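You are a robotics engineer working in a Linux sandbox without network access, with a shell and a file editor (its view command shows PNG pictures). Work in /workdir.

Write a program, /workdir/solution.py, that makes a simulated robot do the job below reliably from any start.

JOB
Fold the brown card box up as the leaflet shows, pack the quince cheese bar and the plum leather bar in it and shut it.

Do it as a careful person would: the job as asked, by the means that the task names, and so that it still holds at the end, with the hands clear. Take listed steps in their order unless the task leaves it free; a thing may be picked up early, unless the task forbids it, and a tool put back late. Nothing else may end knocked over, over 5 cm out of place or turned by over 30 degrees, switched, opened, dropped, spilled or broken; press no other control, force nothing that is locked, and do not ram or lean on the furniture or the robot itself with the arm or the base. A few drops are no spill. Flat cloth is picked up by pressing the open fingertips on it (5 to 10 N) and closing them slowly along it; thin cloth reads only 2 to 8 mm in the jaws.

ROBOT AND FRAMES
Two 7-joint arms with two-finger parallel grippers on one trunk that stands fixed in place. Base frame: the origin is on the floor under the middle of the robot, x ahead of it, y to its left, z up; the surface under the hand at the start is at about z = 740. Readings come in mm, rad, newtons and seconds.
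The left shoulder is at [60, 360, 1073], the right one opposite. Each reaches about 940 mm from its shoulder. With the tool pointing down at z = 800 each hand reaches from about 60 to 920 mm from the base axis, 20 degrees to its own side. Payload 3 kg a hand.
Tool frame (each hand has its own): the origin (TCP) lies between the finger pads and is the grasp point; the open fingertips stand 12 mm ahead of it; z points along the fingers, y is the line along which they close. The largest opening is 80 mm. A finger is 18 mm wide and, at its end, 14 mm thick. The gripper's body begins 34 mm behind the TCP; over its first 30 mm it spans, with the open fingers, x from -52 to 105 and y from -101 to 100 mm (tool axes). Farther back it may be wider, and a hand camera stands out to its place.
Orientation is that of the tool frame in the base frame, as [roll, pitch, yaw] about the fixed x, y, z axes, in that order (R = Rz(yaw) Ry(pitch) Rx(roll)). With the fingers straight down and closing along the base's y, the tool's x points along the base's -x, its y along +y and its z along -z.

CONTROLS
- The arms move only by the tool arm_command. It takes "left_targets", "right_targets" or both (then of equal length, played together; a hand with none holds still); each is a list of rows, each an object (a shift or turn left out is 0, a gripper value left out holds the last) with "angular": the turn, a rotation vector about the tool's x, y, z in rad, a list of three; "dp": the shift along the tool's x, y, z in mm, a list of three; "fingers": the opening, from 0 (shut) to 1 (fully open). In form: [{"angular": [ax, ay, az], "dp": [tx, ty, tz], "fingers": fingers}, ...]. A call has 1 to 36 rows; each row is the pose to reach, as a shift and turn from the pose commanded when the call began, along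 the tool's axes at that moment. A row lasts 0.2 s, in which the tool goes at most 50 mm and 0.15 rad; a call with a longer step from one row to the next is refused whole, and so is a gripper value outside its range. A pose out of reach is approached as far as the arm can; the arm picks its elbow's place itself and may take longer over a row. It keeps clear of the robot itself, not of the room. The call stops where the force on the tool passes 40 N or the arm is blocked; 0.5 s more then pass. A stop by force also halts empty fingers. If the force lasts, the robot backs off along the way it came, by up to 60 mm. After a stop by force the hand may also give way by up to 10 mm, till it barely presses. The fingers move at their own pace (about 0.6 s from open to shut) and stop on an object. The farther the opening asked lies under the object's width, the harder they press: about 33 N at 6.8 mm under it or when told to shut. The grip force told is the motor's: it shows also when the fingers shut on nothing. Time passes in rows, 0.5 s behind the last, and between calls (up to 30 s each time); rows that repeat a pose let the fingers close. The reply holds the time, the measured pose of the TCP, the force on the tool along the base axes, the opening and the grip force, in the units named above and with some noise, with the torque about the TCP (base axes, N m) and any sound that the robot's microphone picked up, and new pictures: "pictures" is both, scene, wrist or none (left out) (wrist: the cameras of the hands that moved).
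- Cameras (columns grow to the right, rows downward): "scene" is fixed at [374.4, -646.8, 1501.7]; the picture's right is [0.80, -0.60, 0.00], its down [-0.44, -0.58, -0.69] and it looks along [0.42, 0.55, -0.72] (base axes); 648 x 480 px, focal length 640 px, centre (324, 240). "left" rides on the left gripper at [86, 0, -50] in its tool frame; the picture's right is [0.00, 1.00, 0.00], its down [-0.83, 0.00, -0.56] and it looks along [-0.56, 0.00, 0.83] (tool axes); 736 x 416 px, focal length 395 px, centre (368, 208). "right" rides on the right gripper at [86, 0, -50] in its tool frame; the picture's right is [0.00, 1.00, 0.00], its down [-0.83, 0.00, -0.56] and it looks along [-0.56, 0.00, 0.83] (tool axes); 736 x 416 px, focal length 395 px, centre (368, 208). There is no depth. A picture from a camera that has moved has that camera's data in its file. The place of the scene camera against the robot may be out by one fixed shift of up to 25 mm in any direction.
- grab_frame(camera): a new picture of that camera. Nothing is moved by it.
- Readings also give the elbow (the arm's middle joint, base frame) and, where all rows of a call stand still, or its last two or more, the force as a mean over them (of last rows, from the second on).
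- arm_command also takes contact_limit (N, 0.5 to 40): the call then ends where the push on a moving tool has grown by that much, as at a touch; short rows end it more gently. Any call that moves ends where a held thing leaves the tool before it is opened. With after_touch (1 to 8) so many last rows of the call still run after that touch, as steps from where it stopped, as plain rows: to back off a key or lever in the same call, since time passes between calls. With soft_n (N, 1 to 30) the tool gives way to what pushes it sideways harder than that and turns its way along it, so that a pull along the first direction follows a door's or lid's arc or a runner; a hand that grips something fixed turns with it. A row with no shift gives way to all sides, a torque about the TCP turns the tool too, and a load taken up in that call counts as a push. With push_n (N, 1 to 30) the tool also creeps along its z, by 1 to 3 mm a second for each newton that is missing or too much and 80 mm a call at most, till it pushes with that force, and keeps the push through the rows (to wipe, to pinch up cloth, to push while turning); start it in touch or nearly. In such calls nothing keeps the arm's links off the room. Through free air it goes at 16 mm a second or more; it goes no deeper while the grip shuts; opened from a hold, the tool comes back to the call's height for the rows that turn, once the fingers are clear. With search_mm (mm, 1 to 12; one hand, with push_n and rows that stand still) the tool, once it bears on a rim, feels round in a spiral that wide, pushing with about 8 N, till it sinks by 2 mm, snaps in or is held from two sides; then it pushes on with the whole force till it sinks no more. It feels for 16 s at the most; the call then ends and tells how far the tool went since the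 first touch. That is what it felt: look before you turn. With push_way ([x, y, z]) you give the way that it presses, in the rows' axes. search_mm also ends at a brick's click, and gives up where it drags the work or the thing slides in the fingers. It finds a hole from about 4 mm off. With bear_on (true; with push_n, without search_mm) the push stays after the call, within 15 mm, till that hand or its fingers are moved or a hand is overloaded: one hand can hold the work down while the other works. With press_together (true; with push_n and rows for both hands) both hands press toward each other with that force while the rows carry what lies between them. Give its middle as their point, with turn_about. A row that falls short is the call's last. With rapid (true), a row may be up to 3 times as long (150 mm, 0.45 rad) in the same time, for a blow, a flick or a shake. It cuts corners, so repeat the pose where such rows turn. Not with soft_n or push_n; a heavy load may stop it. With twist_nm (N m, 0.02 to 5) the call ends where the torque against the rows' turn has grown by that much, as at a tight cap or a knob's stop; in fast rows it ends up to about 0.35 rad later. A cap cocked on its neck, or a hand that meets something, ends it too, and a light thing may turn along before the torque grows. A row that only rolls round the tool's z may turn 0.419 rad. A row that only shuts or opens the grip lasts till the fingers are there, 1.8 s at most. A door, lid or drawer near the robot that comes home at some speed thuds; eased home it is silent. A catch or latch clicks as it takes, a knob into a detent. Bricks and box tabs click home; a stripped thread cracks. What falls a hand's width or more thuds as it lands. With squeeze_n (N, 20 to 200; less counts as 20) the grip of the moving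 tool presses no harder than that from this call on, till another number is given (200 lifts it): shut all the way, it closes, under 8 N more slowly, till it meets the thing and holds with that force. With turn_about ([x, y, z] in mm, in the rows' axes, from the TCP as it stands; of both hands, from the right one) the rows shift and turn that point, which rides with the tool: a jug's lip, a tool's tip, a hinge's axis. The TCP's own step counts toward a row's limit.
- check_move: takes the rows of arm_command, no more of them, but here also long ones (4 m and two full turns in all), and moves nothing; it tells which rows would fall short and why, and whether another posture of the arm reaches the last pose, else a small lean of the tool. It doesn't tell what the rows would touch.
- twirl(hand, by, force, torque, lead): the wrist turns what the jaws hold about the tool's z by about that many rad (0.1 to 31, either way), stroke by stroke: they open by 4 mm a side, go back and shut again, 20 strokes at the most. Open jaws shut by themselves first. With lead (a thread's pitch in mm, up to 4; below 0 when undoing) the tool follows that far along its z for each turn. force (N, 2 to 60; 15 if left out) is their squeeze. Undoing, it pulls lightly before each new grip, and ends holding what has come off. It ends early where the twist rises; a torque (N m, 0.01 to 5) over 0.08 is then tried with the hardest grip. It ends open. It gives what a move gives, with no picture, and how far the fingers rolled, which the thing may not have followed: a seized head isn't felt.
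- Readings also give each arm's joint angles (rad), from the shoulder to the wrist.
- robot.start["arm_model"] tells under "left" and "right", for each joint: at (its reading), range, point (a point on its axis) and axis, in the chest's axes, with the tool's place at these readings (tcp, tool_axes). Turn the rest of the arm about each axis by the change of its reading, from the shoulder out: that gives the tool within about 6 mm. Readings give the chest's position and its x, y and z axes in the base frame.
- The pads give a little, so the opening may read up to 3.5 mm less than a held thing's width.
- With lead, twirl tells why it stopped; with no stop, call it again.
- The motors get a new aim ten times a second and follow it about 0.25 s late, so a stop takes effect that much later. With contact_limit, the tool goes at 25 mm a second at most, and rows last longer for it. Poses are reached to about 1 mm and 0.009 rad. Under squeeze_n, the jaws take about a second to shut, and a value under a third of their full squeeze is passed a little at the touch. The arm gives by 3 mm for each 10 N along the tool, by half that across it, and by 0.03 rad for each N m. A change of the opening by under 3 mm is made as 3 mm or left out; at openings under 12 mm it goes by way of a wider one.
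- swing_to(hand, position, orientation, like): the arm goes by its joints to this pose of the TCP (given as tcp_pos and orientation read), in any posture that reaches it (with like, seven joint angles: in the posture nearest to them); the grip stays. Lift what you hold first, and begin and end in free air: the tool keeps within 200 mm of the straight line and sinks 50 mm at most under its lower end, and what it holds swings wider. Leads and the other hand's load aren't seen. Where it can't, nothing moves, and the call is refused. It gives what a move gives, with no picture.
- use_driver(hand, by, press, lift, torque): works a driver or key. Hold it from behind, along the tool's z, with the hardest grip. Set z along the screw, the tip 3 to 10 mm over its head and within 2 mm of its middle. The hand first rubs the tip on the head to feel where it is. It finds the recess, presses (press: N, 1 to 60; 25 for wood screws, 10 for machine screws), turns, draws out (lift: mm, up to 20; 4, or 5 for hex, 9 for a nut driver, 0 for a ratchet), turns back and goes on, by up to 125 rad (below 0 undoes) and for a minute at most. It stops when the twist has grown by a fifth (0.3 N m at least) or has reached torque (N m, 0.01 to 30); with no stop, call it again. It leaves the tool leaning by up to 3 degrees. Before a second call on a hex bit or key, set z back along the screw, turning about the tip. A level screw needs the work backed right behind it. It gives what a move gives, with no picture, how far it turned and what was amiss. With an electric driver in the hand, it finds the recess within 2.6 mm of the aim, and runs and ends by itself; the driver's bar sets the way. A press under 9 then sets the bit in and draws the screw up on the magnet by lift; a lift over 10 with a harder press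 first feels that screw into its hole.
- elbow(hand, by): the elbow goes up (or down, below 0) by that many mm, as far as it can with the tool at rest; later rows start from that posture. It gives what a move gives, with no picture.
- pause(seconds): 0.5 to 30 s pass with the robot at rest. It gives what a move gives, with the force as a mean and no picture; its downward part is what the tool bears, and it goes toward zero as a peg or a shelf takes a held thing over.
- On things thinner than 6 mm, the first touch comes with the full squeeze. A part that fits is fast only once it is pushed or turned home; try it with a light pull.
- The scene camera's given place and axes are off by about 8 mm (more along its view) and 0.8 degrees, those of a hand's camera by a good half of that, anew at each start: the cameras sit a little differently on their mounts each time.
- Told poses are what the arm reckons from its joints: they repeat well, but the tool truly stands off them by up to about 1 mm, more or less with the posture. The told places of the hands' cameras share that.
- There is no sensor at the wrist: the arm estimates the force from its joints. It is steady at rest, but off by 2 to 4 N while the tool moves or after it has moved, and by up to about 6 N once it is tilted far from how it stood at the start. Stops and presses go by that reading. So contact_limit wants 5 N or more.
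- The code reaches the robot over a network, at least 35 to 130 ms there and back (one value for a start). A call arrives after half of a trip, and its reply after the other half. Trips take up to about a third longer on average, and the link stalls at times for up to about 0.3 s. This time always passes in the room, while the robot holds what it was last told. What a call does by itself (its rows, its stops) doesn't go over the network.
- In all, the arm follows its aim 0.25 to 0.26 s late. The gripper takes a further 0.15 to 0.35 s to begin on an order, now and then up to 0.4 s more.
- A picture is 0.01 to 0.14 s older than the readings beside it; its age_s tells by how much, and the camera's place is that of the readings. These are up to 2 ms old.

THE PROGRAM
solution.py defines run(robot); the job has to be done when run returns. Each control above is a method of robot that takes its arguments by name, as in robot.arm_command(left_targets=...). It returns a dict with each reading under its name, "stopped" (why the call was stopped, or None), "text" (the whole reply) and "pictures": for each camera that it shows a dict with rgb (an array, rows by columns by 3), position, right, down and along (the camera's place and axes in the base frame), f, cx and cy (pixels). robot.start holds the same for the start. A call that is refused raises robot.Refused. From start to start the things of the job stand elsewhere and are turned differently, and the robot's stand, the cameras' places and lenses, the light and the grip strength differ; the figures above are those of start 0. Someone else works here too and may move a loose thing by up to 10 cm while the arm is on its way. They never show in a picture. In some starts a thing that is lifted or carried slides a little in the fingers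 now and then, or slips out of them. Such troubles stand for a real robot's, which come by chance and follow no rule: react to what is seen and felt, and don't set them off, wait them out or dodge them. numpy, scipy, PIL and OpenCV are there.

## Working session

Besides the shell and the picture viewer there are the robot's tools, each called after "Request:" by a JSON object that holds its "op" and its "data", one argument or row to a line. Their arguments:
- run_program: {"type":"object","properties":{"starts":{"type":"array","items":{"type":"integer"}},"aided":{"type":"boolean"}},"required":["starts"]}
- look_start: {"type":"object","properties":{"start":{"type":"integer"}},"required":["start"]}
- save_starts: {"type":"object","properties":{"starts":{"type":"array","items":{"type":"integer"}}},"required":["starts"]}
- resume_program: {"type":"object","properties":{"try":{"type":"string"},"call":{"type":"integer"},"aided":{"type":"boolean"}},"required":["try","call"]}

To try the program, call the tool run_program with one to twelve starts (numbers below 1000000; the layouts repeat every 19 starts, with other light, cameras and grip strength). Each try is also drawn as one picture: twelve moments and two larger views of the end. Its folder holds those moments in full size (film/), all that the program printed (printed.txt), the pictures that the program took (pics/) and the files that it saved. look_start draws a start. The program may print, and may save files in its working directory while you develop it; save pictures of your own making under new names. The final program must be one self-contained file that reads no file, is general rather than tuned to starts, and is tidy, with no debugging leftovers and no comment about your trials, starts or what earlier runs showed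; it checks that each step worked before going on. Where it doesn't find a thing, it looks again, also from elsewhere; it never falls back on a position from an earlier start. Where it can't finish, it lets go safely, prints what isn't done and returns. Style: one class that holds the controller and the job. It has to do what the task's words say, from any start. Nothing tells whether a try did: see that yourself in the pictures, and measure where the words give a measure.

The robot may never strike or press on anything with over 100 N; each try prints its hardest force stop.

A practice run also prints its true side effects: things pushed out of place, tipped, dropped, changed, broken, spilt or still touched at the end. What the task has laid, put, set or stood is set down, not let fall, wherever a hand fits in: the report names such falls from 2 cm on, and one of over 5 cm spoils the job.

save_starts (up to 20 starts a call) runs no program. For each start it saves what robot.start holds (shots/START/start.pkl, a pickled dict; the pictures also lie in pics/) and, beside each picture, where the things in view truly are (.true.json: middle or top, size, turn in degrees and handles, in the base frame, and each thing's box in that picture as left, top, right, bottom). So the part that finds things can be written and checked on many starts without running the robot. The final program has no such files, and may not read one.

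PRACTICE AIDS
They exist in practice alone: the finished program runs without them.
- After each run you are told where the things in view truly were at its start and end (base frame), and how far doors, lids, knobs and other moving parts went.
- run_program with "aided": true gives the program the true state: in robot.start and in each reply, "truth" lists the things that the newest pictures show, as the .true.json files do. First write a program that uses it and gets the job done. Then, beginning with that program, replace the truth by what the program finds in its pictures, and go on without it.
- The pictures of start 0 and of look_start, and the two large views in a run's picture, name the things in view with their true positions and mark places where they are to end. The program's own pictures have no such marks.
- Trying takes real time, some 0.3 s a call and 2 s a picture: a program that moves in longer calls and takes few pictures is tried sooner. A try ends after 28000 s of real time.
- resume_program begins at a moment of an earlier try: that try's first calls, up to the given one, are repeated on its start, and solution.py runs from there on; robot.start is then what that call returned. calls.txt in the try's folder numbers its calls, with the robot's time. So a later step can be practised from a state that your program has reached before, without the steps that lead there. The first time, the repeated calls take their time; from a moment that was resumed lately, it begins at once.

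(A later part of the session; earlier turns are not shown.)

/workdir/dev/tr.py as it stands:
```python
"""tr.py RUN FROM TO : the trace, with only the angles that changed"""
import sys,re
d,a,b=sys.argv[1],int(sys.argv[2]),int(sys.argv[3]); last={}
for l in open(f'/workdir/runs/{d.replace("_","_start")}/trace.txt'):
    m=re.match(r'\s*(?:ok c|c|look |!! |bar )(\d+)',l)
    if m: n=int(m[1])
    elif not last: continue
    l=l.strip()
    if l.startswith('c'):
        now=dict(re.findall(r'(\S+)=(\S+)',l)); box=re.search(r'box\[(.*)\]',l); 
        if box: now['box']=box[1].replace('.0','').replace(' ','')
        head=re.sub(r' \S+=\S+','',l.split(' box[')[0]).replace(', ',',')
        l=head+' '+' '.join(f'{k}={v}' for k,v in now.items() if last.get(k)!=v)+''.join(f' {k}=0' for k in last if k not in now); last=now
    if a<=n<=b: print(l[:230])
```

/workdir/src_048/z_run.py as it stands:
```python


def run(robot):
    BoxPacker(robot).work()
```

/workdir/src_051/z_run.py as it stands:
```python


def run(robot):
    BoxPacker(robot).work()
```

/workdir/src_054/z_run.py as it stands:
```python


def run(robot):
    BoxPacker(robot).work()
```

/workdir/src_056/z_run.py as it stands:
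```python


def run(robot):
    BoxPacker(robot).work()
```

```bash
cd /workdir && python3 dev/tr.py 056_1673 33 44 | cut -c1-150; echo; python3 dev/tr.py 056_1874 94 102 | cut -c1-150; echo; python3 dev/tr.py 056_1948 46 54 | cut -c1-150; echo; python3 dev/tr.py 056_1914 53 70 | cut -c1-150
```

```text
c33 t68 l[682,108,950] o79.6 F[1,0,-2] q0.0/-0.0/1.0  
bar 34 p (733 87 43) misfit 0.7 err 0.6 -0.3 -0.4
c35 t72 l[732,86,782] o69.6 F[-1,0,-3] q0.3/-0.3/0.8  
c36 t74 l[732,87,760] o69.6 F[1,-1,0] q0.3/-0.3/0.8  
!! 37 stopped in row 1 (left hand): the force on the tool passed its limit at 40 N (the readings are from after the stop); the commanded pose is now t
c37 t75 l[731,86,760] o48.0 F[-1,-2,0] q0.3/-0.3/0.8  
c38 t77 l[731,86,760] o54.0 F[0,-2,0] q0.3/-0.3/0.8  
c39 t78 l[731,86,819] o54.0 F[1,-1,-2] q0.3/-0.3/0.9  
c40 t82 l[686,106,950] o80.0 F[1,1,-2] q0.1/-0.0/1.0  
bar 41 p (733 86 42) misfit 0.6 err 1.0 -0.1 -0.5
c42 t86 l[733,86,783] o69.0 F[-1,-1,-1] q0.3/-0.4/0.8  
c43 t88 l[733,87,760] o69.0 F[0,0,-2] q0.3/-0.4/0.8  
c44 t90 l[733,87,760] o47.8 F[0,0,-2] q0.3/-0.4/0.8  

look 94 r t207 sh0.95 (89 -186 179.3) s+=50 err x0.5 y-2.7 yaw0.3 s+-0.3
c95 t210 r[523,-185,767] o79.9 F[2,0,1] q-0.2/0.3/0.6 
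c96 t217 r[557,-185,766] o26.9 F[-6,-3,15] q-0.2/0.3/1.1 s+=134.7 box=613,-183,741,-1
c97 t224  s+=135.0
!! 98 stopped in row 5 (right hand): the force on the tool passed its limit at 40 N (the readings are from after the stop); the commanded pose is now 
c98 t226 r[547,-185,774] o64.9 F[0,-4,6] q-0.2/0.3/1.0 s-=86.5 s+=79.2 box=621,-182,741,0
c99 t227 r[574,-185,826] o60.9 F[-1,-2,-1] q-0.2/0.3/1.2 box=622,-182,742,0
c100 t229 r[582,-290,967] o79.7 F[0,0,1] q-0.3/0.0/0.8 
look 101 r t229 sh0.90 (100 -185 179.7) s+=79 err x0.5 y-2.8 yaw-0.3 s+0.1
c102 t231 r[555,-185,767] o79.7 F[1,0,0] q-0.2/0.3/0.6 

c46 t95 r[701,-334,969] o80.0 F[1,-2,1] q0.4/-0.2/1.0  
look 47 r t95 sh0.98 (171 -228 21.8) s-=0 err x-0.3 y0.2 yaw-0.2 s-0.2
c48 t97 r[702,-255,762] o80.0 F[0,-1,3] q0.3/-0.4/0.6  
c49 t99 r[702,-256,755] o80.0 F[-7,-2,16] q0.3/-0.4/0.6  box=691,-227,741,-158
!! 50 stopped in row 8 (right hand): the force on the tool passed its limit at 40 N (the readings are from after the stop); the commanded pose is now 
c50 t101 r[659,-218,755] o80.0 F[0,0,3] q0.3/-0.4/0.5  box=662,-192,741,-162
c51 t102 r[660,-218,816] o80.0 F[0,0,0] q0.3/-0.3/0.6  box=662,-192,742,-162
c52 t105 r[701,-336,970] o80.0 F[0,-1,0] q0.4/-0.2/1.0  
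look 53 r t105 sh0.93 (142 -192 17.8) s-=0 err x-0.4 y0.1 yaw-0.2 s-0.2
c54 t107 r[665,-300,970] o80.0 F[-1,-1,1] q0.4/-0.2/0.9  

look 53 r t105 sh0.95 (105 -139 -3.6) s-=2 err x-2.8 y-1.8 yaw-0.6 s-2.2
c54 t107 r[624,-170,761] o80.0 F[-1,-1,0] q0.2/-0.2/0.5  
c55 t109 r[624,-170,755] o80.0 F[-8,-4,19] q0.2/-0.2/0.5  box=628,-137,741,177
!! 56 stopped in row 4 (right hand): the force on the tool passed its limit at 40 N (the readings are from after the stop); the commanded pose is now 
c56 t110 r[610,-172,756] o80.0 F[0,-1,2] q0.2/-0.2/0.4  box=617,-137,742,176
c57 t111 r[609,-171,815] o80.0 F[-1,0,0] q0.2/-0.2/0.5  
c58 t114 r[588,-241,970] o80.0 F[0,1,0] q0.3/-0.0/0.8  
look 59 r t114 sh0.94 (95 -138 -4.3) s-=3 err x-1.9 y-1.0 yaw-0.3 s-2.5
c60 t119 r[492,-126,753] o49.9 F[0,-1,1] q-0.0/-2.0/1.2  
c61 t121 r[493,-126,753] o2.9 F[1,-1,3] q-0.0/-2.0/1.2 s-=18.0 box=620,-137,741,176
c62 t124 r[534,-128,779] o2.9 F[-2,1,11] q0.4/-0.4/0.9 s-=102.1 box=617,-137,741,176
c63 t127 r[496,-127,818] o59.8 F[1,0,0] q-0.0/-1.0/0.4 s-=50.3 box=618,-138,742,175
c64 t129 r[578,-239,970] o79.8 F[0,0,2] q-0.0/0.0/0.8 
look 65 r t129 sh0.77 (96 -140 -5.3) s-=48 err x-1.6 y-1.6 yaw-0.3 s--2.1
ok c65 t129 a side bent | s-=50
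look 66 r t129 sh0.77 (96 -140 -5.2) s-=48 err x-1.7 y-1.6 yaw-0.2 s--2.2
c67 t133 r[526,-132,767] o79.8 F[0,1,1] q0.1/0.1/0.6 
!! 68 stopped in row 17 (right hand): the force on the tool passed its limit at 40 N (the readings are from after the stop); the commanded pose is now
c68 t137 r[545,-132,773] o55.8 F[-2,-1,1] q0.1/0.1/1.0 s-=57.1 box=636,-141,742,174
c69 t138 r[572,-135,826] o55.8 F[0,0,1] q0.1/0.1/1.1 s-=50.3 box=638,-141,742,174
c70 t140 r[578,-241,969] o79.8 F[0,0,0] q0.1/-0.0/0.8 
```

```bash
cd /workdir && ls pics | head -40; python3 -m pyflakes solution.py 2>&1 | head; awk 'length>120{print FILENAME": "FNR": "length}' solution.py; grep -n "#" solution.py | grep -v '# ---' | head
```

```text
a.png
b.png
leaf.png
m0.png
m18.png
m9.png
python3.13: No module named pyflakes
solution.py: 171: 126
solution.py: 220: 122
solution.py: 251: 124
solution.py: 528: 125
solution.py: 535: 124
solution.py: 668: 122
solution.py: 683: 126
solution.py: 689: 128
solution.py: 731: 124
solution.py: 803: 121
solution.py: 958: 127
solution.py: 1080: 131
136:        self.state = {}         # the box's x, y and yaw, its creases' angles, the cameras' mounting errors
139:        self.bars = {}          # x, y and yaw of each bar when it was last seen
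```

View /workdir/runs/056_start1948/film.png

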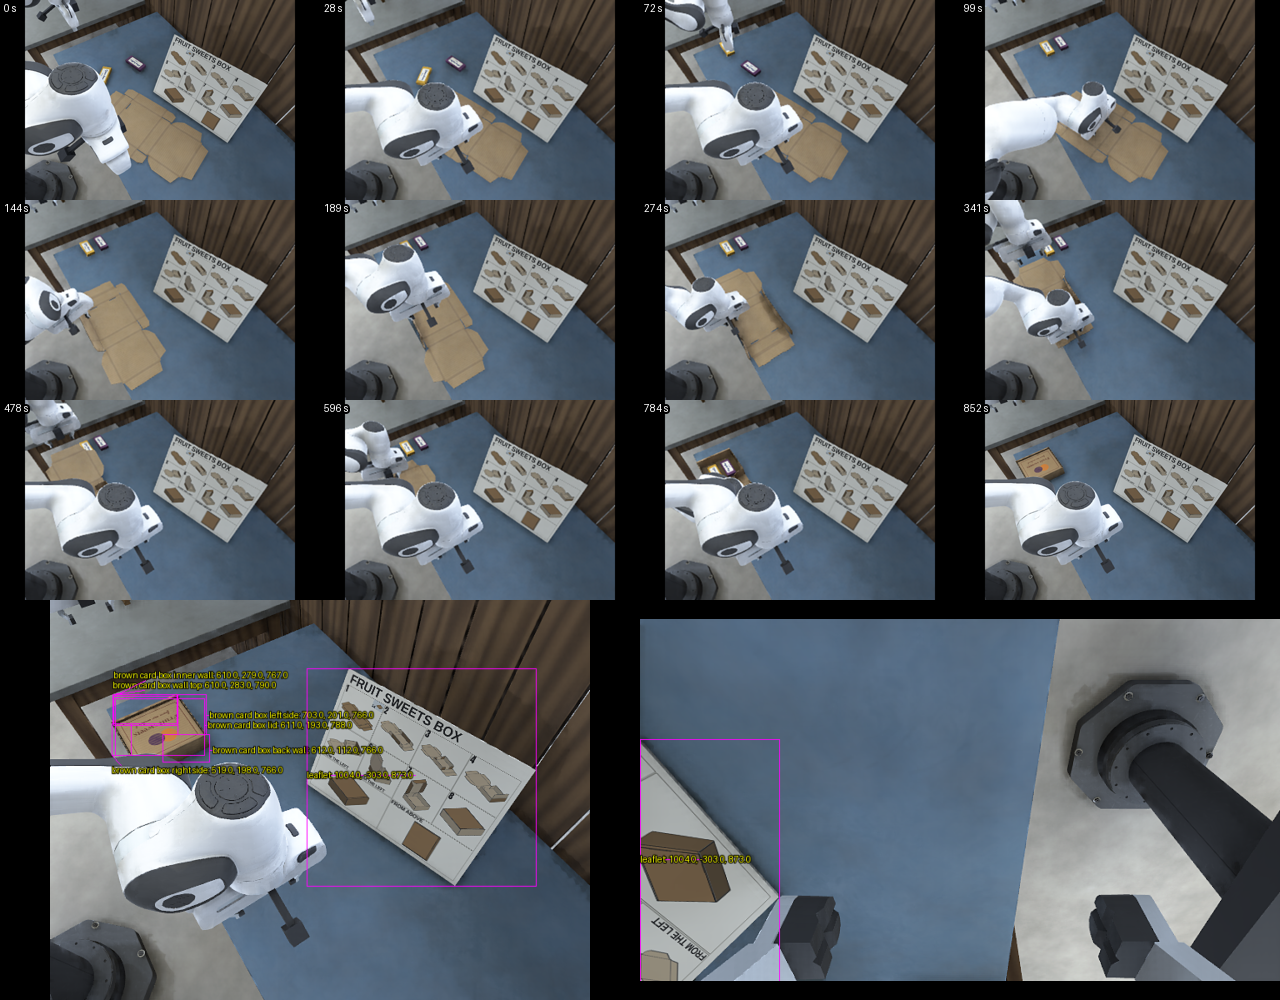

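```bash
cd /workdir; ls; cat build.sh; wc -l src/*.py solution.py; awk 'length>120{print FILENAME": "FNR": "length}' src/*.py
```

```text
build.sh
dev
pics
runs
shots
solution.py
src
src_041
src_044
src_045
src_048
src_051
src_054
src_056
start0
#!/bin/sh
# build.sh final | dev [extra files]
cd /workdir
if [ "$1" = final ]; then cat src/[a-f]_*.py src/z_run.py > solution.py; else shift; cat src/[a-f]_*.py dev/hook.py "$@" > solution.py; fi
python3 -c "import ast;ast.parse(open('/workdir/solution.py').read())" && wc -l solution.py
   130 src/a_head.py
   178 src/b_move.py
   148 src/c_see.py
   140 src/d_find.py
   277 src/e_fold.py
   257 src/f_pack.py
     4 src/z_run.py
  1134 solution.py
  2268 total
src/b_move.py: 41: 126
src/b_move.py: 90: 122
src/b_move.py: 121: 124
src/d_find.py: 72: 125
src/d_find.py: 79: 124
src/e_fold.py: 72: 122
src/e_fold.py: 87: 126
src/e_fold.py: 93: 128
src/e_fold.py: 135: 124
src/e_fold.py: 207: 121
src/f_pack.py: 85: 127
src/f_pack.py: 207: 131
```

```bash
cd /workdir; cat src/a_head.py src/b_move.py
```

```text
"""Folds a roll-end mailer box from its flat blank, packs two fruit bars in it and shuts it.

Box frame: the origin lies under the middle of the box's bottom, y points to the front wall.
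Lengths are in mm, angles in degrees. A pose is (TCP position, tool axes, opening or None).
"""
import contextlib
import itertools
import math
import re

import cv2
import numpy as np
from scipy.optimize import least_squares
from scipy.spatial.transform import Rotation

X, Y, Z = np.eye(3)
DOWN = np.diag([-1., 1., -1.])
TABLE = 740.
SIDE = {'left': 1, 'right': -1}
OTHER = {'left': 'right', 'right': 'left'}
BARS = ('quince cheese bar', 'plum leather bar')
LOCKED = {'front': 90, 'top': 82, 'inner': 97, ('ear', -1, 1): 90, ('ear', 1, 1): 90, ('side', -1): 89, ('side', 1): 90}
SPRUNG = {'front': 52, 'top': 50, 'inner': 55}


def vec(*values):
    return np.array(values, float)


def unit(v):
    return v / np.linalg.norm(v)


def sin(angle):
    return math.sin(math.radians(angle))


def cos(angle):
    return math.cos(math.radians(angle))


def wrap(angle, period=360):
    return (angle + period / 2) % period - period / 2


def spin(axis, angle):
    return cv2.Rodrigues(axis * math.radians(angle))[0]


def axes(z, x):
    z = unit(z)
    x = unit(x - z * (x @ z))
    return np.column_stack([x, np.cross(z, x), z])


def blank():
    """The panels, parents first: (parent, point on the crease, way out from it, flat outline)."""
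    def strip(parent, way, half):
        return parent, vec(0, half[0][1], 1.5), way * Y, half + [(-x, y) for x, y in half[::-1]]

    def flank(parent, s, half):
        return parent, vec(s * half[0][0], 0, 1.5), s * X, [(s * x, y) for x, y in half]

    panels = {
        'base': strip(None, 0, [(91.5, -86.5), (91.5, 86.5)]),
        'front': strip('base', 1, [(92.7, 86.5), (92.7, 134.6)]),
        'top': strip('front', 1, [(88.3, 134.6), (88.3, 141.2)]),
        'inner': strip('top', 1, [(88, 141.2), (85.5, 186.3), (67, 186.3), (66, 190), (35, 190), (34, 186.3)]),
        'back': strip('base', -1, [(91, -86.5), (91, -134.7)]),
        'lid': strip('back', -1, [(87, -134.7), (87, -297.6)]),
        'flap': strip('lid', -1, [(82, -297.6), (70.5, -336.5)])}
    for s in (-1, 1):
        panels['side', s] = flank('base', s, [(91.5, -83.2), (139, -83.2), (139, 83.2), (91.5, 83.2)])
        panels['wing', s] = flank('lid', s, [(87, -141), (100, -145), (111, -154), (120, -167), (126.7, -184),
                                             (126.7, -275), (87, -290)])
        for e, tip in ((1, 141.5), (-1, 137.5)):
            outline = [(93.5, 83.2), (93.5, tip), (127.3, tip), (137.3, tip - 20), (137.3, 83.2)]
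            panels['ear', s, e] = ('side', s), vec(0, e * 83.2, 1.5), e * Y, [(s * x, e * y) for x, y in outline]
    return panels


def rim_samples():
    """Points along all outlines: their panel's number, their flat place and their direction."""
    rows = []
    for number, (_, _, _, outline) in enumerate(PANELS.values()):
        corners = np.array(outline, float)
        for a, b in zip(corners, np.roll(corners, -1, 0)):
            count = int(np.linalg.norm(b - a) / 5)
            rows += [(number, *(a + (b - a) * (k + .5) / count), 0, *unit(b - a), 0) for k in range(count)]
    rows = np.array(rows)
    return rows[:, 0].astype(int), rows[:, 1:4], rows[:, 4:]


PANELS = blank()
RIM_PANEL, RIM_POINT, RIM_WAY = rim_samples()


def unfold(box):
    """Turn and shift that take each flat panel to its place in the base frame."""
    placed = {'base': (spin(Z, box['yaw']), vec(box['x'], box['y'], TABLE))}
    for name, (parent, hinge, out, _) in PANELS.items():
        if parent:
            turn, shift = placed[parent]
            fold = spin(vec(out[1], -out[0], 0), box.get(name, 0))
            placed[name] = turn @ fold, shift + turn @ (hinge - fold @ hinge)
    return placed


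def carried(box, numbers, points):
    """Where these flat points of these panels are in the base frame."""
    turns, shifts = map(np.array, zip(*unfold(box).values()))
    return np.einsum('nij,nj->ni', turns[numbers], points) + shifts[numbers]


def sample(image, pixels):
    pixels = pixels.astype(np.float32)
    return cv2.remap(image, pixels[..., 0], pixels[..., 1], cv2.INTER_LINEAR)


class Hitch(Exception):
    """A move or a grip did not go as planned; the step is tried again."""


class OutOfReach(Hitch):
    """The arm could not follow a move."""


class Stuck(Exception):
    """The job cannot go on."""


class BoxPacker:
    def __init__(self, robot):
        self.robot, self.reply = robot, robot.start
        self.aim = {hand: self.measured(hand) for hand in SIDE}
        self.state = {}         # the box's x, y and yaw, its creases' angles, the cameras' mounting errors
        self.card_warmth = {hand: .11 for hand in SIDE}
        self.edge = self.table_end = None
        self.bars = {}          # x, y and yaw of each bar when it was last seen
        self.clicks = 0
        self.lid_pressed = False

    # ------------------------------------------------------------------ moving

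    def measured(self, hand):
        return (vec(*self.reply[hand + '_tcp_pos']),
                Rotation.from_euler('xyz', self.reply[hand + '_orientation']).as_matrix())

    def opening(self, hand):
        return self.reply[hand + '_opening']

    def wait(self, seconds):
        self.reply = self.robot.pause(seconds=seconds)

    def move(self, hand, *poses, stride=45, jolts=0, **options):
        """Takes the hand through these poses in straight lines, going on after so many jolts of snapping card."""
        rows, (start, start_turn) = [], self.aim[hand]
        for position, turn, opening in poses:
            swing = Rotation.from_matrix(start_turn.T @ turn).as_rotvec()
            count = math.ceil(max(np.linalg.norm(position - start) / stride, np.linalg.norm(swing) / .145, 1))
            rows += [(start + (position - start) * k / count,
                      start_turn @ Rotation.from_rotvec(swing * k / count).as_matrix(), opening)
                     for k in range(1, count + 1)]
            start, start_turn = position, turn
        for first in range(0, len(rows), 36):
            if stopped := self.send(hand, rows[first:first + 36], options):
                row = re.search(r'row (\d+)', stopped)
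                jolts -= 'left the tool' not in stopped
                if jolts < 0 or not row or 'squeeze_n' in options:
                    raise Hitch(f'the {hand} hand was stopped: {stopped}')
                return self.move(hand, *rows[min(first + int(row[1]), len(rows)) - 1:], stride=stride, jolts=jolts, **options)
        if np.linalg.norm(self.measured(hand)[0] - start) > 12:
            self.aim[hand] = self.measured(hand)
            raise Hitch(f'the {hand} hand fell short')

    def send(self, hand, rows, options):
        """One call of the arm; tells why it was stopped. A stop makes both hands slack, so the other bears on again."""
        start, start_turn = self.aim[hand]
        targets = [{'dp': (start_turn.T @ (position - start)).tolist(),
                    'angular': Rotation.from_matrix(start_turn.T @ turn).as_rotvec().tolist(),
                    **({} if opening is None else {'fingers': min(max(opening / 80, 0), 1)})}
                   for position, turn, opening in rows]
        try:
            self.reply = self.robot.arm_command(**{hand + '_targets': targets}, **options)
        except self.robot.Refused as refusal:
            raise Hitch(f'a move of the {hand} hand was refused: {refusal}')
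        self.clicks += self.reply['text'].count('click')
        stopped, other = self.reply['stopped'], OTHER[hand]
        if stopped:
            bearing, self.aim = self.aim[other], {each: self.measured(each) for each in SIDE}
            if 2 < math.dist(bearing[0], self.aim[other][0]) < 8:
                self.move(other, (*bearing, None), stride=3)
        elif 'out of reach' in self.reply['text']:
            self.aim[hand] = self.measured(hand)
            raise OutOfReach(f'the {hand} arm could not follow')
        else:
            self.aim[hand] = rows[-1][:2]
        return stopped

    @staticmethod
    def lean_and_heading(hand, turn):
        """Splits a tool orientation; the heading is counted within the range of that hand's wrist."""
        axis = np.cross(-Z, turn[:, 2])
        size = np.linalg.norm(axis)
        lean = axis / max(size, 1e-9) * math.atan2(size, -turn[2, 2])
        x = Rotation.from_rotvec(-lean).apply(turn[:, 0])
        middle = -65 * SIDE[hand]
        return lean, wrap(math.degrees(math.atan2(-x[1], -x[0])) - middle) + middle

    def over(self, hand, pose, clear):
        """The way to a pose: up to that height over the table, across, and down."""
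        (start, start_turn), (end, end_turn, opening) = self.aim[hand], pose
        start, end = (vec(*p[:2], max(p[2], TABLE + clear)) for p in (start, end))
        (lean, heading), (end_lean, end_heading) = (self.lean_and_heading(hand, t) for t in (start_turn, end_turn))
        swing = np.linalg.norm(end_lean - lean) + math.radians(abs(end_heading - heading))
        count = math.ceil(max(np.linalg.norm(end - start) / 44, swing / .14, 1))
        way = [(start, start_turn, None)]
        for t in np.linspace(0, 1, count + 1)[1:]:
            turn = Rotation.from_rotvec(lean + (end_lean - lean) * t).as_matrix()
            way.append((start + (end - start) * t, turn @ spin(Z, heading + (end_heading - heading) * t) @ DOWN, opening))
        return way + [pose]

    def hover(self, hand, position, camera_side):
        """Brings the open hand to rest, pointing down, high over the table, with the arm in a plain posture."""
        pose = position, axes(-Z, camera_side), 80
        here, turn = self.aim[hand]
        if np.linalg.norm(here - position) < 12 and abs(turn - pose[1]).max() < .06 and self.opening(hand) > 78:
            return
        plain = False
        for _ in range(20):
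            try:
                self.move(hand, *self.over(hand, pose, 170), pose)
                joints = self.reply[hand + '_joint angles']
                plain = abs(joints[2]) < .9 and abs(joints[4]) < .6
                break
            except OutOfReach:
                if self.aim[hand][0][2] > TABLE + 160:
                    break
        else:
            raise Stuck(f'the {hand} arm cannot rise')
        if not plain:
            self.swing(hand, *pose[:2])
        self.aim[hand] = self.measured(hand)

    def swing(self, hand, position, turn):
        """Goes to a pose by the joints, which unwinds them."""
        line = self.reach(hand, position)
        shoulder = -SIDE[hand] * math.atan2(line[1], line[0])
        wrist = shoulder + SIDE[hand] * math.radians(self.lean_and_heading(hand, turn)[1])
        try:
            self.reply = self.robot.swing_to(hand=hand, position=position.tolist(), like=[shoulder, .2, 0, 2, 0, .9, wrist],
                                             orientation=Rotation.from_matrix(turn).as_euler('xyz').tolist())
        except self.robot.Refused as refusal:
            print(f'A swing of the {hand} arm was refused:', refusal)

    def rest(self, hand):
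        self.hover(hand, vec(600, 420 * SIDE[hand], TABLE + 260), Y * SIDE[hand])

    def raised(self, hand, by, opening=None):
        position, turn = self.aim[hand]
        return position + Z * by, turn, opening

    def withdraw(self, first='left'):
        """One hand after the other lets go and draws back along its fingers."""
        for hand in (first, OTHER[first]):
            position, turn = self.aim[hand]
            if position[2] < TABLE + 220:
                try:
                    if self.reply[hand + '_finger_force'] > 3:
                        self.move(hand, *[(position, turn, max(self.opening(hand) + 6, 40))] * 3)
                    self.move(hand, (position - (60 if turn[2, 2] < -.25 else 22) * turn[:, 2], turn, None))
                except Hitch as trouble:
                    print('While letting go,', trouble)

    def press(self, hand, pose, clear):
        """Comes down on the card, gently, with a pose that lies a few mm inside it."""
        self.move(hand, *self.over(hand, (pose[0] + 13 * Z, *pose[1:]), clear))
        self.move(hand, pose, pose, stride=3)

    def pinch(self, hand, pose, thickness=3):
        """Shuts the fingers at this pose and makes sure that they hold card."""
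        self.move(hand, (*pose[:2], 0), squeeze_n=200)
        self.check_pinch(hand, thickness)

    def check_pinch(self, hand, thickness=3):
        if not -2 < self.opening(hand) - thickness < 3:
            raise Hitch(f'the {hand} hand has no hold of the card')

    @staticmethod
    def reach(hand, point):
        """The level line from that hand's shoulder to a point."""
        return vec(point[0] - 60, point[1] - 360 * SIDE[hand], 0)

    # ------------------------------------------------------------------ poses on the box

    def at(self, point, fingers, camera_side, opening=None, panel='base', angles=None):
        """The pose with the fingertips at a point of a panel, all given as on the flat blank."""
        turn, shift = unfold({key: self.state[key] for key in ('x', 'y', 'yaw')} | (angles or {}))[panel]
        tool = turn @ axes(fingers, camera_side)
        return shift + turn @ vec(*point) - 12 * tool[:, 2], tool, opening

    def own_end(self, hand):
        """1 if the box's front is on that hand's side, -1 if its lid is."""
        return SIDE[hand] * (1 if cos(self.state['yaw']) > 0 else -1)

    def near_side(self):
        """The sign of the box's x on the side next to the robot."""
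        return -self.own_end('left')
```

```bash
cd /workdir; cat src/c_see.py src/d_find.py
```

```text
    # ------------------------------------------------------------------ seeing

    def picture(self, hand):
        return self.prepared(hand, self.robot.grab_frame(camera=hand)['pictures'][hand])

    def prepared(self, hand, shot):
        """A picture with its warmth (red against blue) and the part that no gripper hides."""
        rgb = cv2.GaussianBlur(np.asarray(shot['rgb'], np.float32), (0, 0), .7)
        view = dict(shot, hand=hand, rgb=rgb, warmth=(rgb[..., 0] - rgb[..., 2]) / (rgb.sum(2) + 25))
        rows, columns = np.indices(rgb.shape[:2])
        aside, opening = abs(columns - shot['cx']), self.reply[hand + '_opening']
        seen = (rows < 300) | (aside < 1.7 * opening - 30) | (aside > 2 * opening + 80 + (rows - 300))
        seen = seen.astype(np.float32)
        position, turn = self.measured(OTHER[hand])
        parts = [(0, 0, -10, 12), (0, 40, -15, 22), (0, -40, -15, 22), (86, 0, -55, 32), (45, 0, -80, 32)]
        parts += [(0, y, -70, 48) for y in (-70, -35, 0, 35, 70)] + [(0, 0, -z, 70) for z in (140, 200, 260)]
        for *centre, radius in parts:
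            pixel, depth = self.project(view, position + turn @ centre, depth=True)
            if depth > radius:
                cv2.circle(seen, tuple(map(int, pixel)), int(shot['f'] * radius / depth), 0, -1)
        view['seen'] = seen
        return view

    def camera(self, view, state=None):
        """Place and axes of a view's camera, corrected for how it sits on its hand and how the arm leans."""
        told = np.column_stack([view['right'], view['down'], view['along']])
        errors = vec(*[(state or self.state).get((view['hand'], k), 0) for k in range(8)])
        return view['position'] + told @ errors[:3], spin(vec(*errors[6:], 0), 1) @ told @ spin(errors[3:6], 1)

    def project(self, view, points, state=None, depth=False):
        position, turn = self.camera(view, state)
        local = (points - position) @ turn
        pixels = view['f'] * local[..., :2] / np.maximum(local[..., 2:], 20) + (view['cx'] - .5, view['cy'] - .5)
        return (pixels, local[..., 2]) if depth else pixels

    def on_level(self, view, pixels, height):
        """The points at this height over the table that these pixels show."""
        position, turn = self.camera(view)
        flat = (np.asarray(pixels, float) - (view['cx'] - .5, view['cy'] - .5)) / view['f']
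        rays = np.concatenate([flat, np.ones_like(flat[..., :1])], -1) @ turn.T
        return position + rays * (TABLE + height - position[2]) / rays[..., 2:]

    def from_above(self, view, image, xs, ys, height):
        """The image redrawn on a level grid."""
        grid = np.stack(np.meshgrid(xs, ys, [TABLE + height], indexing='ij'), -1)[:, :, 0]
        return sample(image, self.project(view, grid))

    def card(self, view):
        """From 0 where there is no card to 1 where there is."""
        return np.clip((view['warmth'] - self.card_warmth[view['hand']]) / .05 + 1.7, 0, 1).astype(np.float32)

    def faces(self, state):
        """The outlines of the card's lower face, its middle and its upper face."""
        return [np.c_[PANELS[name][3], np.full(len(PANELS[name][3]), z)] @ turn.T + shift
                for name, (turn, shift) in unfold(state).items() for z in (0, 1.5, 3)]

    def silhouette(self, view, state):
        mask = np.zeros(view['seen'].shape, np.float32)
        faces = self.faces(state)
        pixels = np.round(16 * self.project(view, np.concatenate(faces), state)).astype(np.int32)
        for face in np.split(pixels, np.cumsum([len(face) for face in faces])[:-1]):
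            cv2.fillPoly(mask, [face], 1, shift=4)
        return mask

    def contour(self, view, state):
        """The rim samples that lie on the silhouette: panel numbers, flat points, outward normals."""
        mask = self.silhouette(view, state)
        low, high, ahead = (self.project(view, carried(state, RIM_PANEL, RIM_POINT + step), state)
                            for step in (0, 3 * Z, RIM_WAY))
        along = ahead - low
        length = np.linalg.norm(along, axis=1, keepdims=True)
        found = []
        for sign in (-1, 1):
            normal = sign * along[:, ::-1] * (1, -1) / np.maximum(length, 1e-6)
            upper = (((high - low) * normal).sum(1) > 0)[:, None]
            line = np.where(upper, high, low)[:, None] + normal[:, None] * vec(2, 4, 6, -4)[:, None]
            keep = (sample(mask, line[:, :3]).max(1) < .3) & (sample(view['seen'], line).min(1) > .99)
            keep &= length[:, 0] > .25
            found.append((RIM_PANEL[keep], (RIM_POINT + upper * 3 * Z)[keep], normal[keep]))
        return [np.concatenate(part) for part in zip(*found)]

    def edge_offsets(self, view, pixels, normals, reach):
        """How far out from each pixel the card ends; nan where it does not within reach."""
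        steps = np.arange(-reach - 3, reach + 4)
        line = pixels[:, None] + normals[:, None] * steps[:, None]
        card, seen = sample(self.card(view), line), sample(view['seen'], line)
        drop = card[:, :-6] + card[:, 1:-5] + card[:, 2:-4] - card[:, 4:-2] - card[:, 5:-1] - card[:, 6:]
        drop *= (seen[:, :-6] > .99) & (seen[:, 6:] > .99)
        best = (drop * (1 - .5 * (steps[3:-3] / (reach + 1)) ** 2)).argmax(1)
        rows = np.arange(len(best))
        near = card[rows[:, None], best[:, None] + np.arange(1, 6)]
        return np.where(drop[rows, best] > 1.8, steps[best + 3] + near.sum(1) - 2.5, np.nan)

    def fit(self, views, state, spread, reaches=(16, 10, 6, 4, 3, 3)):
        """Draws the model's silhouette onto the card's edges; gives it with the share that fits.

        spread names the values that may change, each with how far it is likely to be off.
        """
        start, state, share = state, dict(state), 0
        prior = np.diag(1 / vec(*spread.values()) ** 2)
        for reach in reaches:
            slopes, offsets = [], []
            for view in views:
                numbers, points, normals = self.contour(view, state)
                if len(numbers) < 25:
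                    return state, 0
                trials = [state] + [{**state, key: state.get(key, 0) + .1} for key in spread]
                pixels, *nudged = [self.project(view, carried(t, numbers, points), t) for t in trials]
                slopes.append(np.column_stack([((p - pixels) * normals).sum(1) / .1 for p in nudged]))
                offsets.append(self.edge_offsets(view, pixels, normals, reach))
            slopes, offsets = np.concatenate(slopes), np.concatenate(offsets)
            found = np.isfinite(offsets)
            slopes, offsets = slopes[found], offsets[found]
            drift = vec(*[state.get(key, 0) - start.get(key, 0) for key in spread])
            change = np.zeros(len(spread))
            for scale in (reach, reach / 2, reach / 4):
                weights = .3 / (1 + ((offsets - slopes @ change) / scale) ** 2) ** 2
                change = np.linalg.solve((slopes.T * weights) @ slopes + prior,
                                         (slopes.T * weights) @ offsets - prior @ drift)
            state.update({key: state.get(key, 0) + step for key, step in zip(spread, change)})
            share = (abs(offsets - slopes @ change) < 1.5).sum() / len(found)
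        return state, share

    def search(self, view, state):
        """The place and turn at which the box, folded as it is, covers the most card in the view."""
        cell, half = 4, 90
        xs, ys = np.arange(0, 1500, cell), np.arange(-1000, 800, cell)
        votes = self.from_above(view, (2 * self.card(view) - 1) * view['seen'], xs, ys, 3)
        votes[xs > 1100] = 0
        eye = self.camera(view)[0]
        best = -np.inf, state
        for yaw in range(0, 360, 3):
            shape = np.zeros((2 * half + 1, 2 * half + 1), np.float32)
            for face in self.faces({**state, 'yaw': yaw})[2::3]:
                level = eye + (face - eye) * (TABLE + 3 - eye[2]) / np.minimum(face[:, 2:] - eye[2], -50)
                corners = (level[:, 1::-1] - (state['y'], state['x'])) / cell + half
                cv2.fillPoly(shape, [np.round(corners).astype(np.int32)], 1)
            _, score, _, (column, row) = cv2.minMaxLoc(cv2.matchTemplate(votes, shape, cv2.TM_CCORR))
            if score > best[0]:
                best = score, {**state, 'x': float(xs[row + half]), 'y': float(ys[column + half]), 'yaw': yaw}
        return best[1]

    def sweep(self, view, state, loose):
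        """The state with those of these creases' angles that cover the most card."""
        votes = (2 * self.card(view) - 1) * view['seen']
        return max((state | dict(zip(loose, angles)) for angles in itertools.product(*loose.values())),
                   key=lambda trial: float((self.silhouette(view, trial) * votes).sum()))

    def locate(self, view, loose):
        """The state that fits the view best, with the share of the outline that fits.

        loose names the creases whose angles are open, each with the angles to try.
        """
        def settle(state):
            spread = {'x': 8, 'y': 8, 'yaw': 3} | {name: 1.5 for name in PANELS if abs(state.get(name, 0)) > 2}
            state = self.fit([view], state, spread | dict.fromkeys(loose, 1.5), (16, 10, 6))[0]
            return self.fit([view], self.sweep(view, state, loose), spread | dict.fromkeys(loose, 8), (8, 5, 4, 3, 3))

        found = [settle(self.state), settle(self.sweep(view, self.state, loose))]
        if all(share < .8 for _, share in found):
            found.append(settle(self.search(view, self.state)))
        state, share = max(found, key=lambda pair: pair[1])
        return self.state | {key: state[key] for key in ('x', 'y', 'yaw', *loose)}, share

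    def look(self, hand, back, loose=None, across=0, height=230, aside=False):
        """Finds the box with the camera standing `back` from its middle: on that hand's side, or on the robot's."""
        for _ in range(6):
            side, other = (self.near_side() * X, Y) if aside else (self.own_end(hand) * Y, X)
            position, turn, _ = self.at(side * (back - 86) + other * across + Z * (height - 12), -Z, side)
            line = self.reach(hand, position)
            self.hover(hand, position - unit(line) * max(0, np.linalg.norm(line) - 770), turn[:, 0])
            view = self.picture(hand)
            state, share = self.locate(view, loose or {})
            moved = math.hypot(state['x'] - self.state['x'], state['y'] - self.state['y'])
            moved += 3 * abs(wrap(state['yaw'] - self.state['yaw']))
            if share > .65:
                self.state = state
                if moved < 30:
                    return view
            else:
                height, back = min(height + 60, 380), back + 50
        raise Stuck('the box cannot be made out')

    def ear_angle(self, view, ear):
        """An ear stands against other card, so its angle is read from the shading at its cut rim."""
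        grey = np.log(view['rgb'].sum(2) + 25)
        rim = RIM_PANEL == list(PANELS).index(ear)
        rim &= (abs(RIM_POINT[:, 0]) > 100) & (abs(RIM_POINT[:, 1]) > 95)

        def contrast(angle):
            pixels, ahead = (self.project(view, carried(self.state | {ear: angle}, RIM_PANEL[rim],
                                                        RIM_POINT[rim] + 1.5 * Z + step)) for step in (0, RIM_WAY[rim]))
            along = (ahead - pixels) / np.linalg.norm(ahead - pixels, axis=1, keepdims=True)
            line = pixels[:, None] + (along[:, ::-1] * (1, -1))[:, None] * np.arange(-4, 5)[:, None]
            steps = abs(np.diff(sample(grey, line), axis=1)).sum(1)
            return np.sqrt(steps * sample(view['seen'], line).min(1)).mean()

        return max(np.arange(-24, 120.), key=contrast)

    def survey(self, first_y, least):
        """Finds the flat blank and the table's edges; the blank's views also calibrate both cameras."""
        self.rest('left')
        self.hover('right', vec(540, first_y, TABLE + 330), -X)
        views = [self.picture('right')]
        middle = self.on_level(views[0], (views[0]['cx'], views[0]['cy']), 0)
        self.state = self.search(views[0], {'x': middle[0], 'y': middle[1]})
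        y = min(max(self.state['y'], -350), -80)
        for hand, position, side in (('right', (670, y + 130), Y), ('right', (670, y - 250), -Y),
                                     ('left', (660, y + 190), Y), ('left', (560, y + 170), -X)):
            if hand == 'left':
                self.rest('right')
            self.hover(hand, vec(*position, TABLE + 290), side)
            views.append(self.picture(hand))
        spread = {'x': 20, 'y': 20, 'yaw': 5}
        spread |= {(hand, k): error for hand in SIDE for k, error in enumerate((4, 4, 4, .5, .5, .5, .3, .3))}
        state = self.fit(views, self.state, spread, (24, 20, 16, 10, 6))[0]
        for hand in SIDE:
            self.card_warmth[hand] = np.median(np.concatenate(
                [view['warmth'][self.silhouette(view, state) * view['seen'] > 0] for view in views if view['hand'] == hand]))
        self.state = self.fit(views, state, spread, (10, 6, 4, 3, 3))[0]
        if min(self.fit([view], self.state, {'x': 1e-3}, (3,))[1] for view in views) < least:
            raise Hitch('the views of the blank do not agree')
        self.hover('left', vec(580, 230, TABLE + 330), -X)
        views.append(self.picture('left'))
        self.edge = self.table_edge(views[1:4], np.arange(700, 400., -1), np.arange(-600, 200., 4), 0)
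        self.table_end = self.table_edge(views[-1:], np.arange(self.edge + 20, self.edge + 330, 4), np.arange(250, 650.), 1)
        for name in BARS:
            sightings = [bar for view in views if (bar := self.spot_bar(view, name))]
            if sightings:
                self.bars[name] = min(sightings, key=lambda bar: bar['misfit'])

    def table_edge(self, views, xs, ys, axis):
        """Where the blue top ends, going along the grid's xs (axis 0) or ys (axis 1)."""
        votes = 0
        for view in views:
            clear = view['seen'] * (1 - cv2.dilate(self.silhouette(view, self.state), np.ones((9, 9))))
            blue = (view['warmth'] < self.card_warmth[view['hand']] - .165).astype(np.float32)
            clear, blue = (np.moveaxis(self.from_above(view, image, xs, ys, 0), axis, 0) for image in (clear, blue))
            votes = votes + (clear[:-8] * clear[8:] * blue[:-8] * (1 - blue[8:])).sum(1)
        return float((xs, ys)[axis][4 + np.convolve(votes, np.ones(7), 'same').argmax()])

    def spot_bar(self, view, name):
        """Fits a bar's outline to the patch of its colour; misfit tells how well, in pixels."""
        red, green, blue = np.moveaxis(view['rgb'], 2, 0)
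        if name == BARS[0]:
            colour = (view['warmth'] > self.card_warmth[view['hand']] + .055) & (green > .68 * red)
        else:
            colour = (red + blue) / 2 - green > .05 * (red + green + blue + 25)
        colour = cv2.morphologyEx((colour & (view['seen'] > 0)).astype(np.uint8), cv2.MORPH_OPEN, np.ones((3, 3)))
        colour = cv2.morphologyEx(colour, cv2.MORPH_CLOSE, np.ones((7, 7)))
        ways = vec(*[(cos(a), sin(a)) for a in range(0, 360, 5)])
        corners = vec(*[(x, y, z) for x in (-54, 54) for y in (-23, 23) for z in (1.5, 18.5)])
        found = []
        for outline in cv2.findContours(colour, cv2.RETR_EXTERNAL, cv2.CHAIN_APPROX_NONE)[0]:
            hull = cv2.convexHull(outline)[:, 0]
            (x, y), size, yaw = cv2.minAreaRect(self.on_level(view, hull, 12)[:, :2].astype(np.float32))
            if not (1500 < size[0] * size[1] < 14000 and self.edge < x < self.edge + 520 and y < self.table_end):
                continue

            def misses(bar):
                pixels = self.project(view, corners @ spin(Z, bar[2]).T + vec(bar[0], bar[1], TABLE + 1))
                return (pixels @ ways.T).max(0) - (hull @ ways.T).max(0) - .5

            result = least_squares(misses, (x, y, yaw + 90 * (size[1] > size[0])), loss='soft_l1')
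            found.append(dict(zip(('x', 'y', 'yaw'), result.x), misfit=result.fun.std()))
        return min(found, key=lambda bar: bar['misfit'], default=None)

    def find_bar(self, name):
        """Looks at a bar from close by, searching the table where it is not at its last place."""
        places = [(self.edge + dx, y) for y in (250, 50, -150) for dx in (100, 300)]
        for _ in range(10):
            last = self.bars.pop(name, None)
            if not last and not places:
                break
            target = vec(*((last['x'], last['y']) if last else places.pop(0)), 0)
            hand = 'left' if np.linalg.norm(self.reach('left', target)) < 900 else 'right'
            line = self.reach(hand, target)
            if SIDE[hand] * (target[1] - self.aim[OTHER[hand]][0][1]) < 280:
                self.rest(OTHER[hand])
            back = max(50 if last else 90, np.linalg.norm(line) - 750)
            self.hover(hand, target - unit(line) * back + Z * (TABLE + (210 if last else 320)), -line)
            bar = self.spot_bar(self.picture(hand), name)
            if bar:
                self.bars[name] = bar
                if math.dist(target[:2], (bar['x'], bar['y'])) < (50 if bar['misfit'] < 2.5 else 15):
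                    return bar
        raise Stuck(f'the {name} cannot be found')
```

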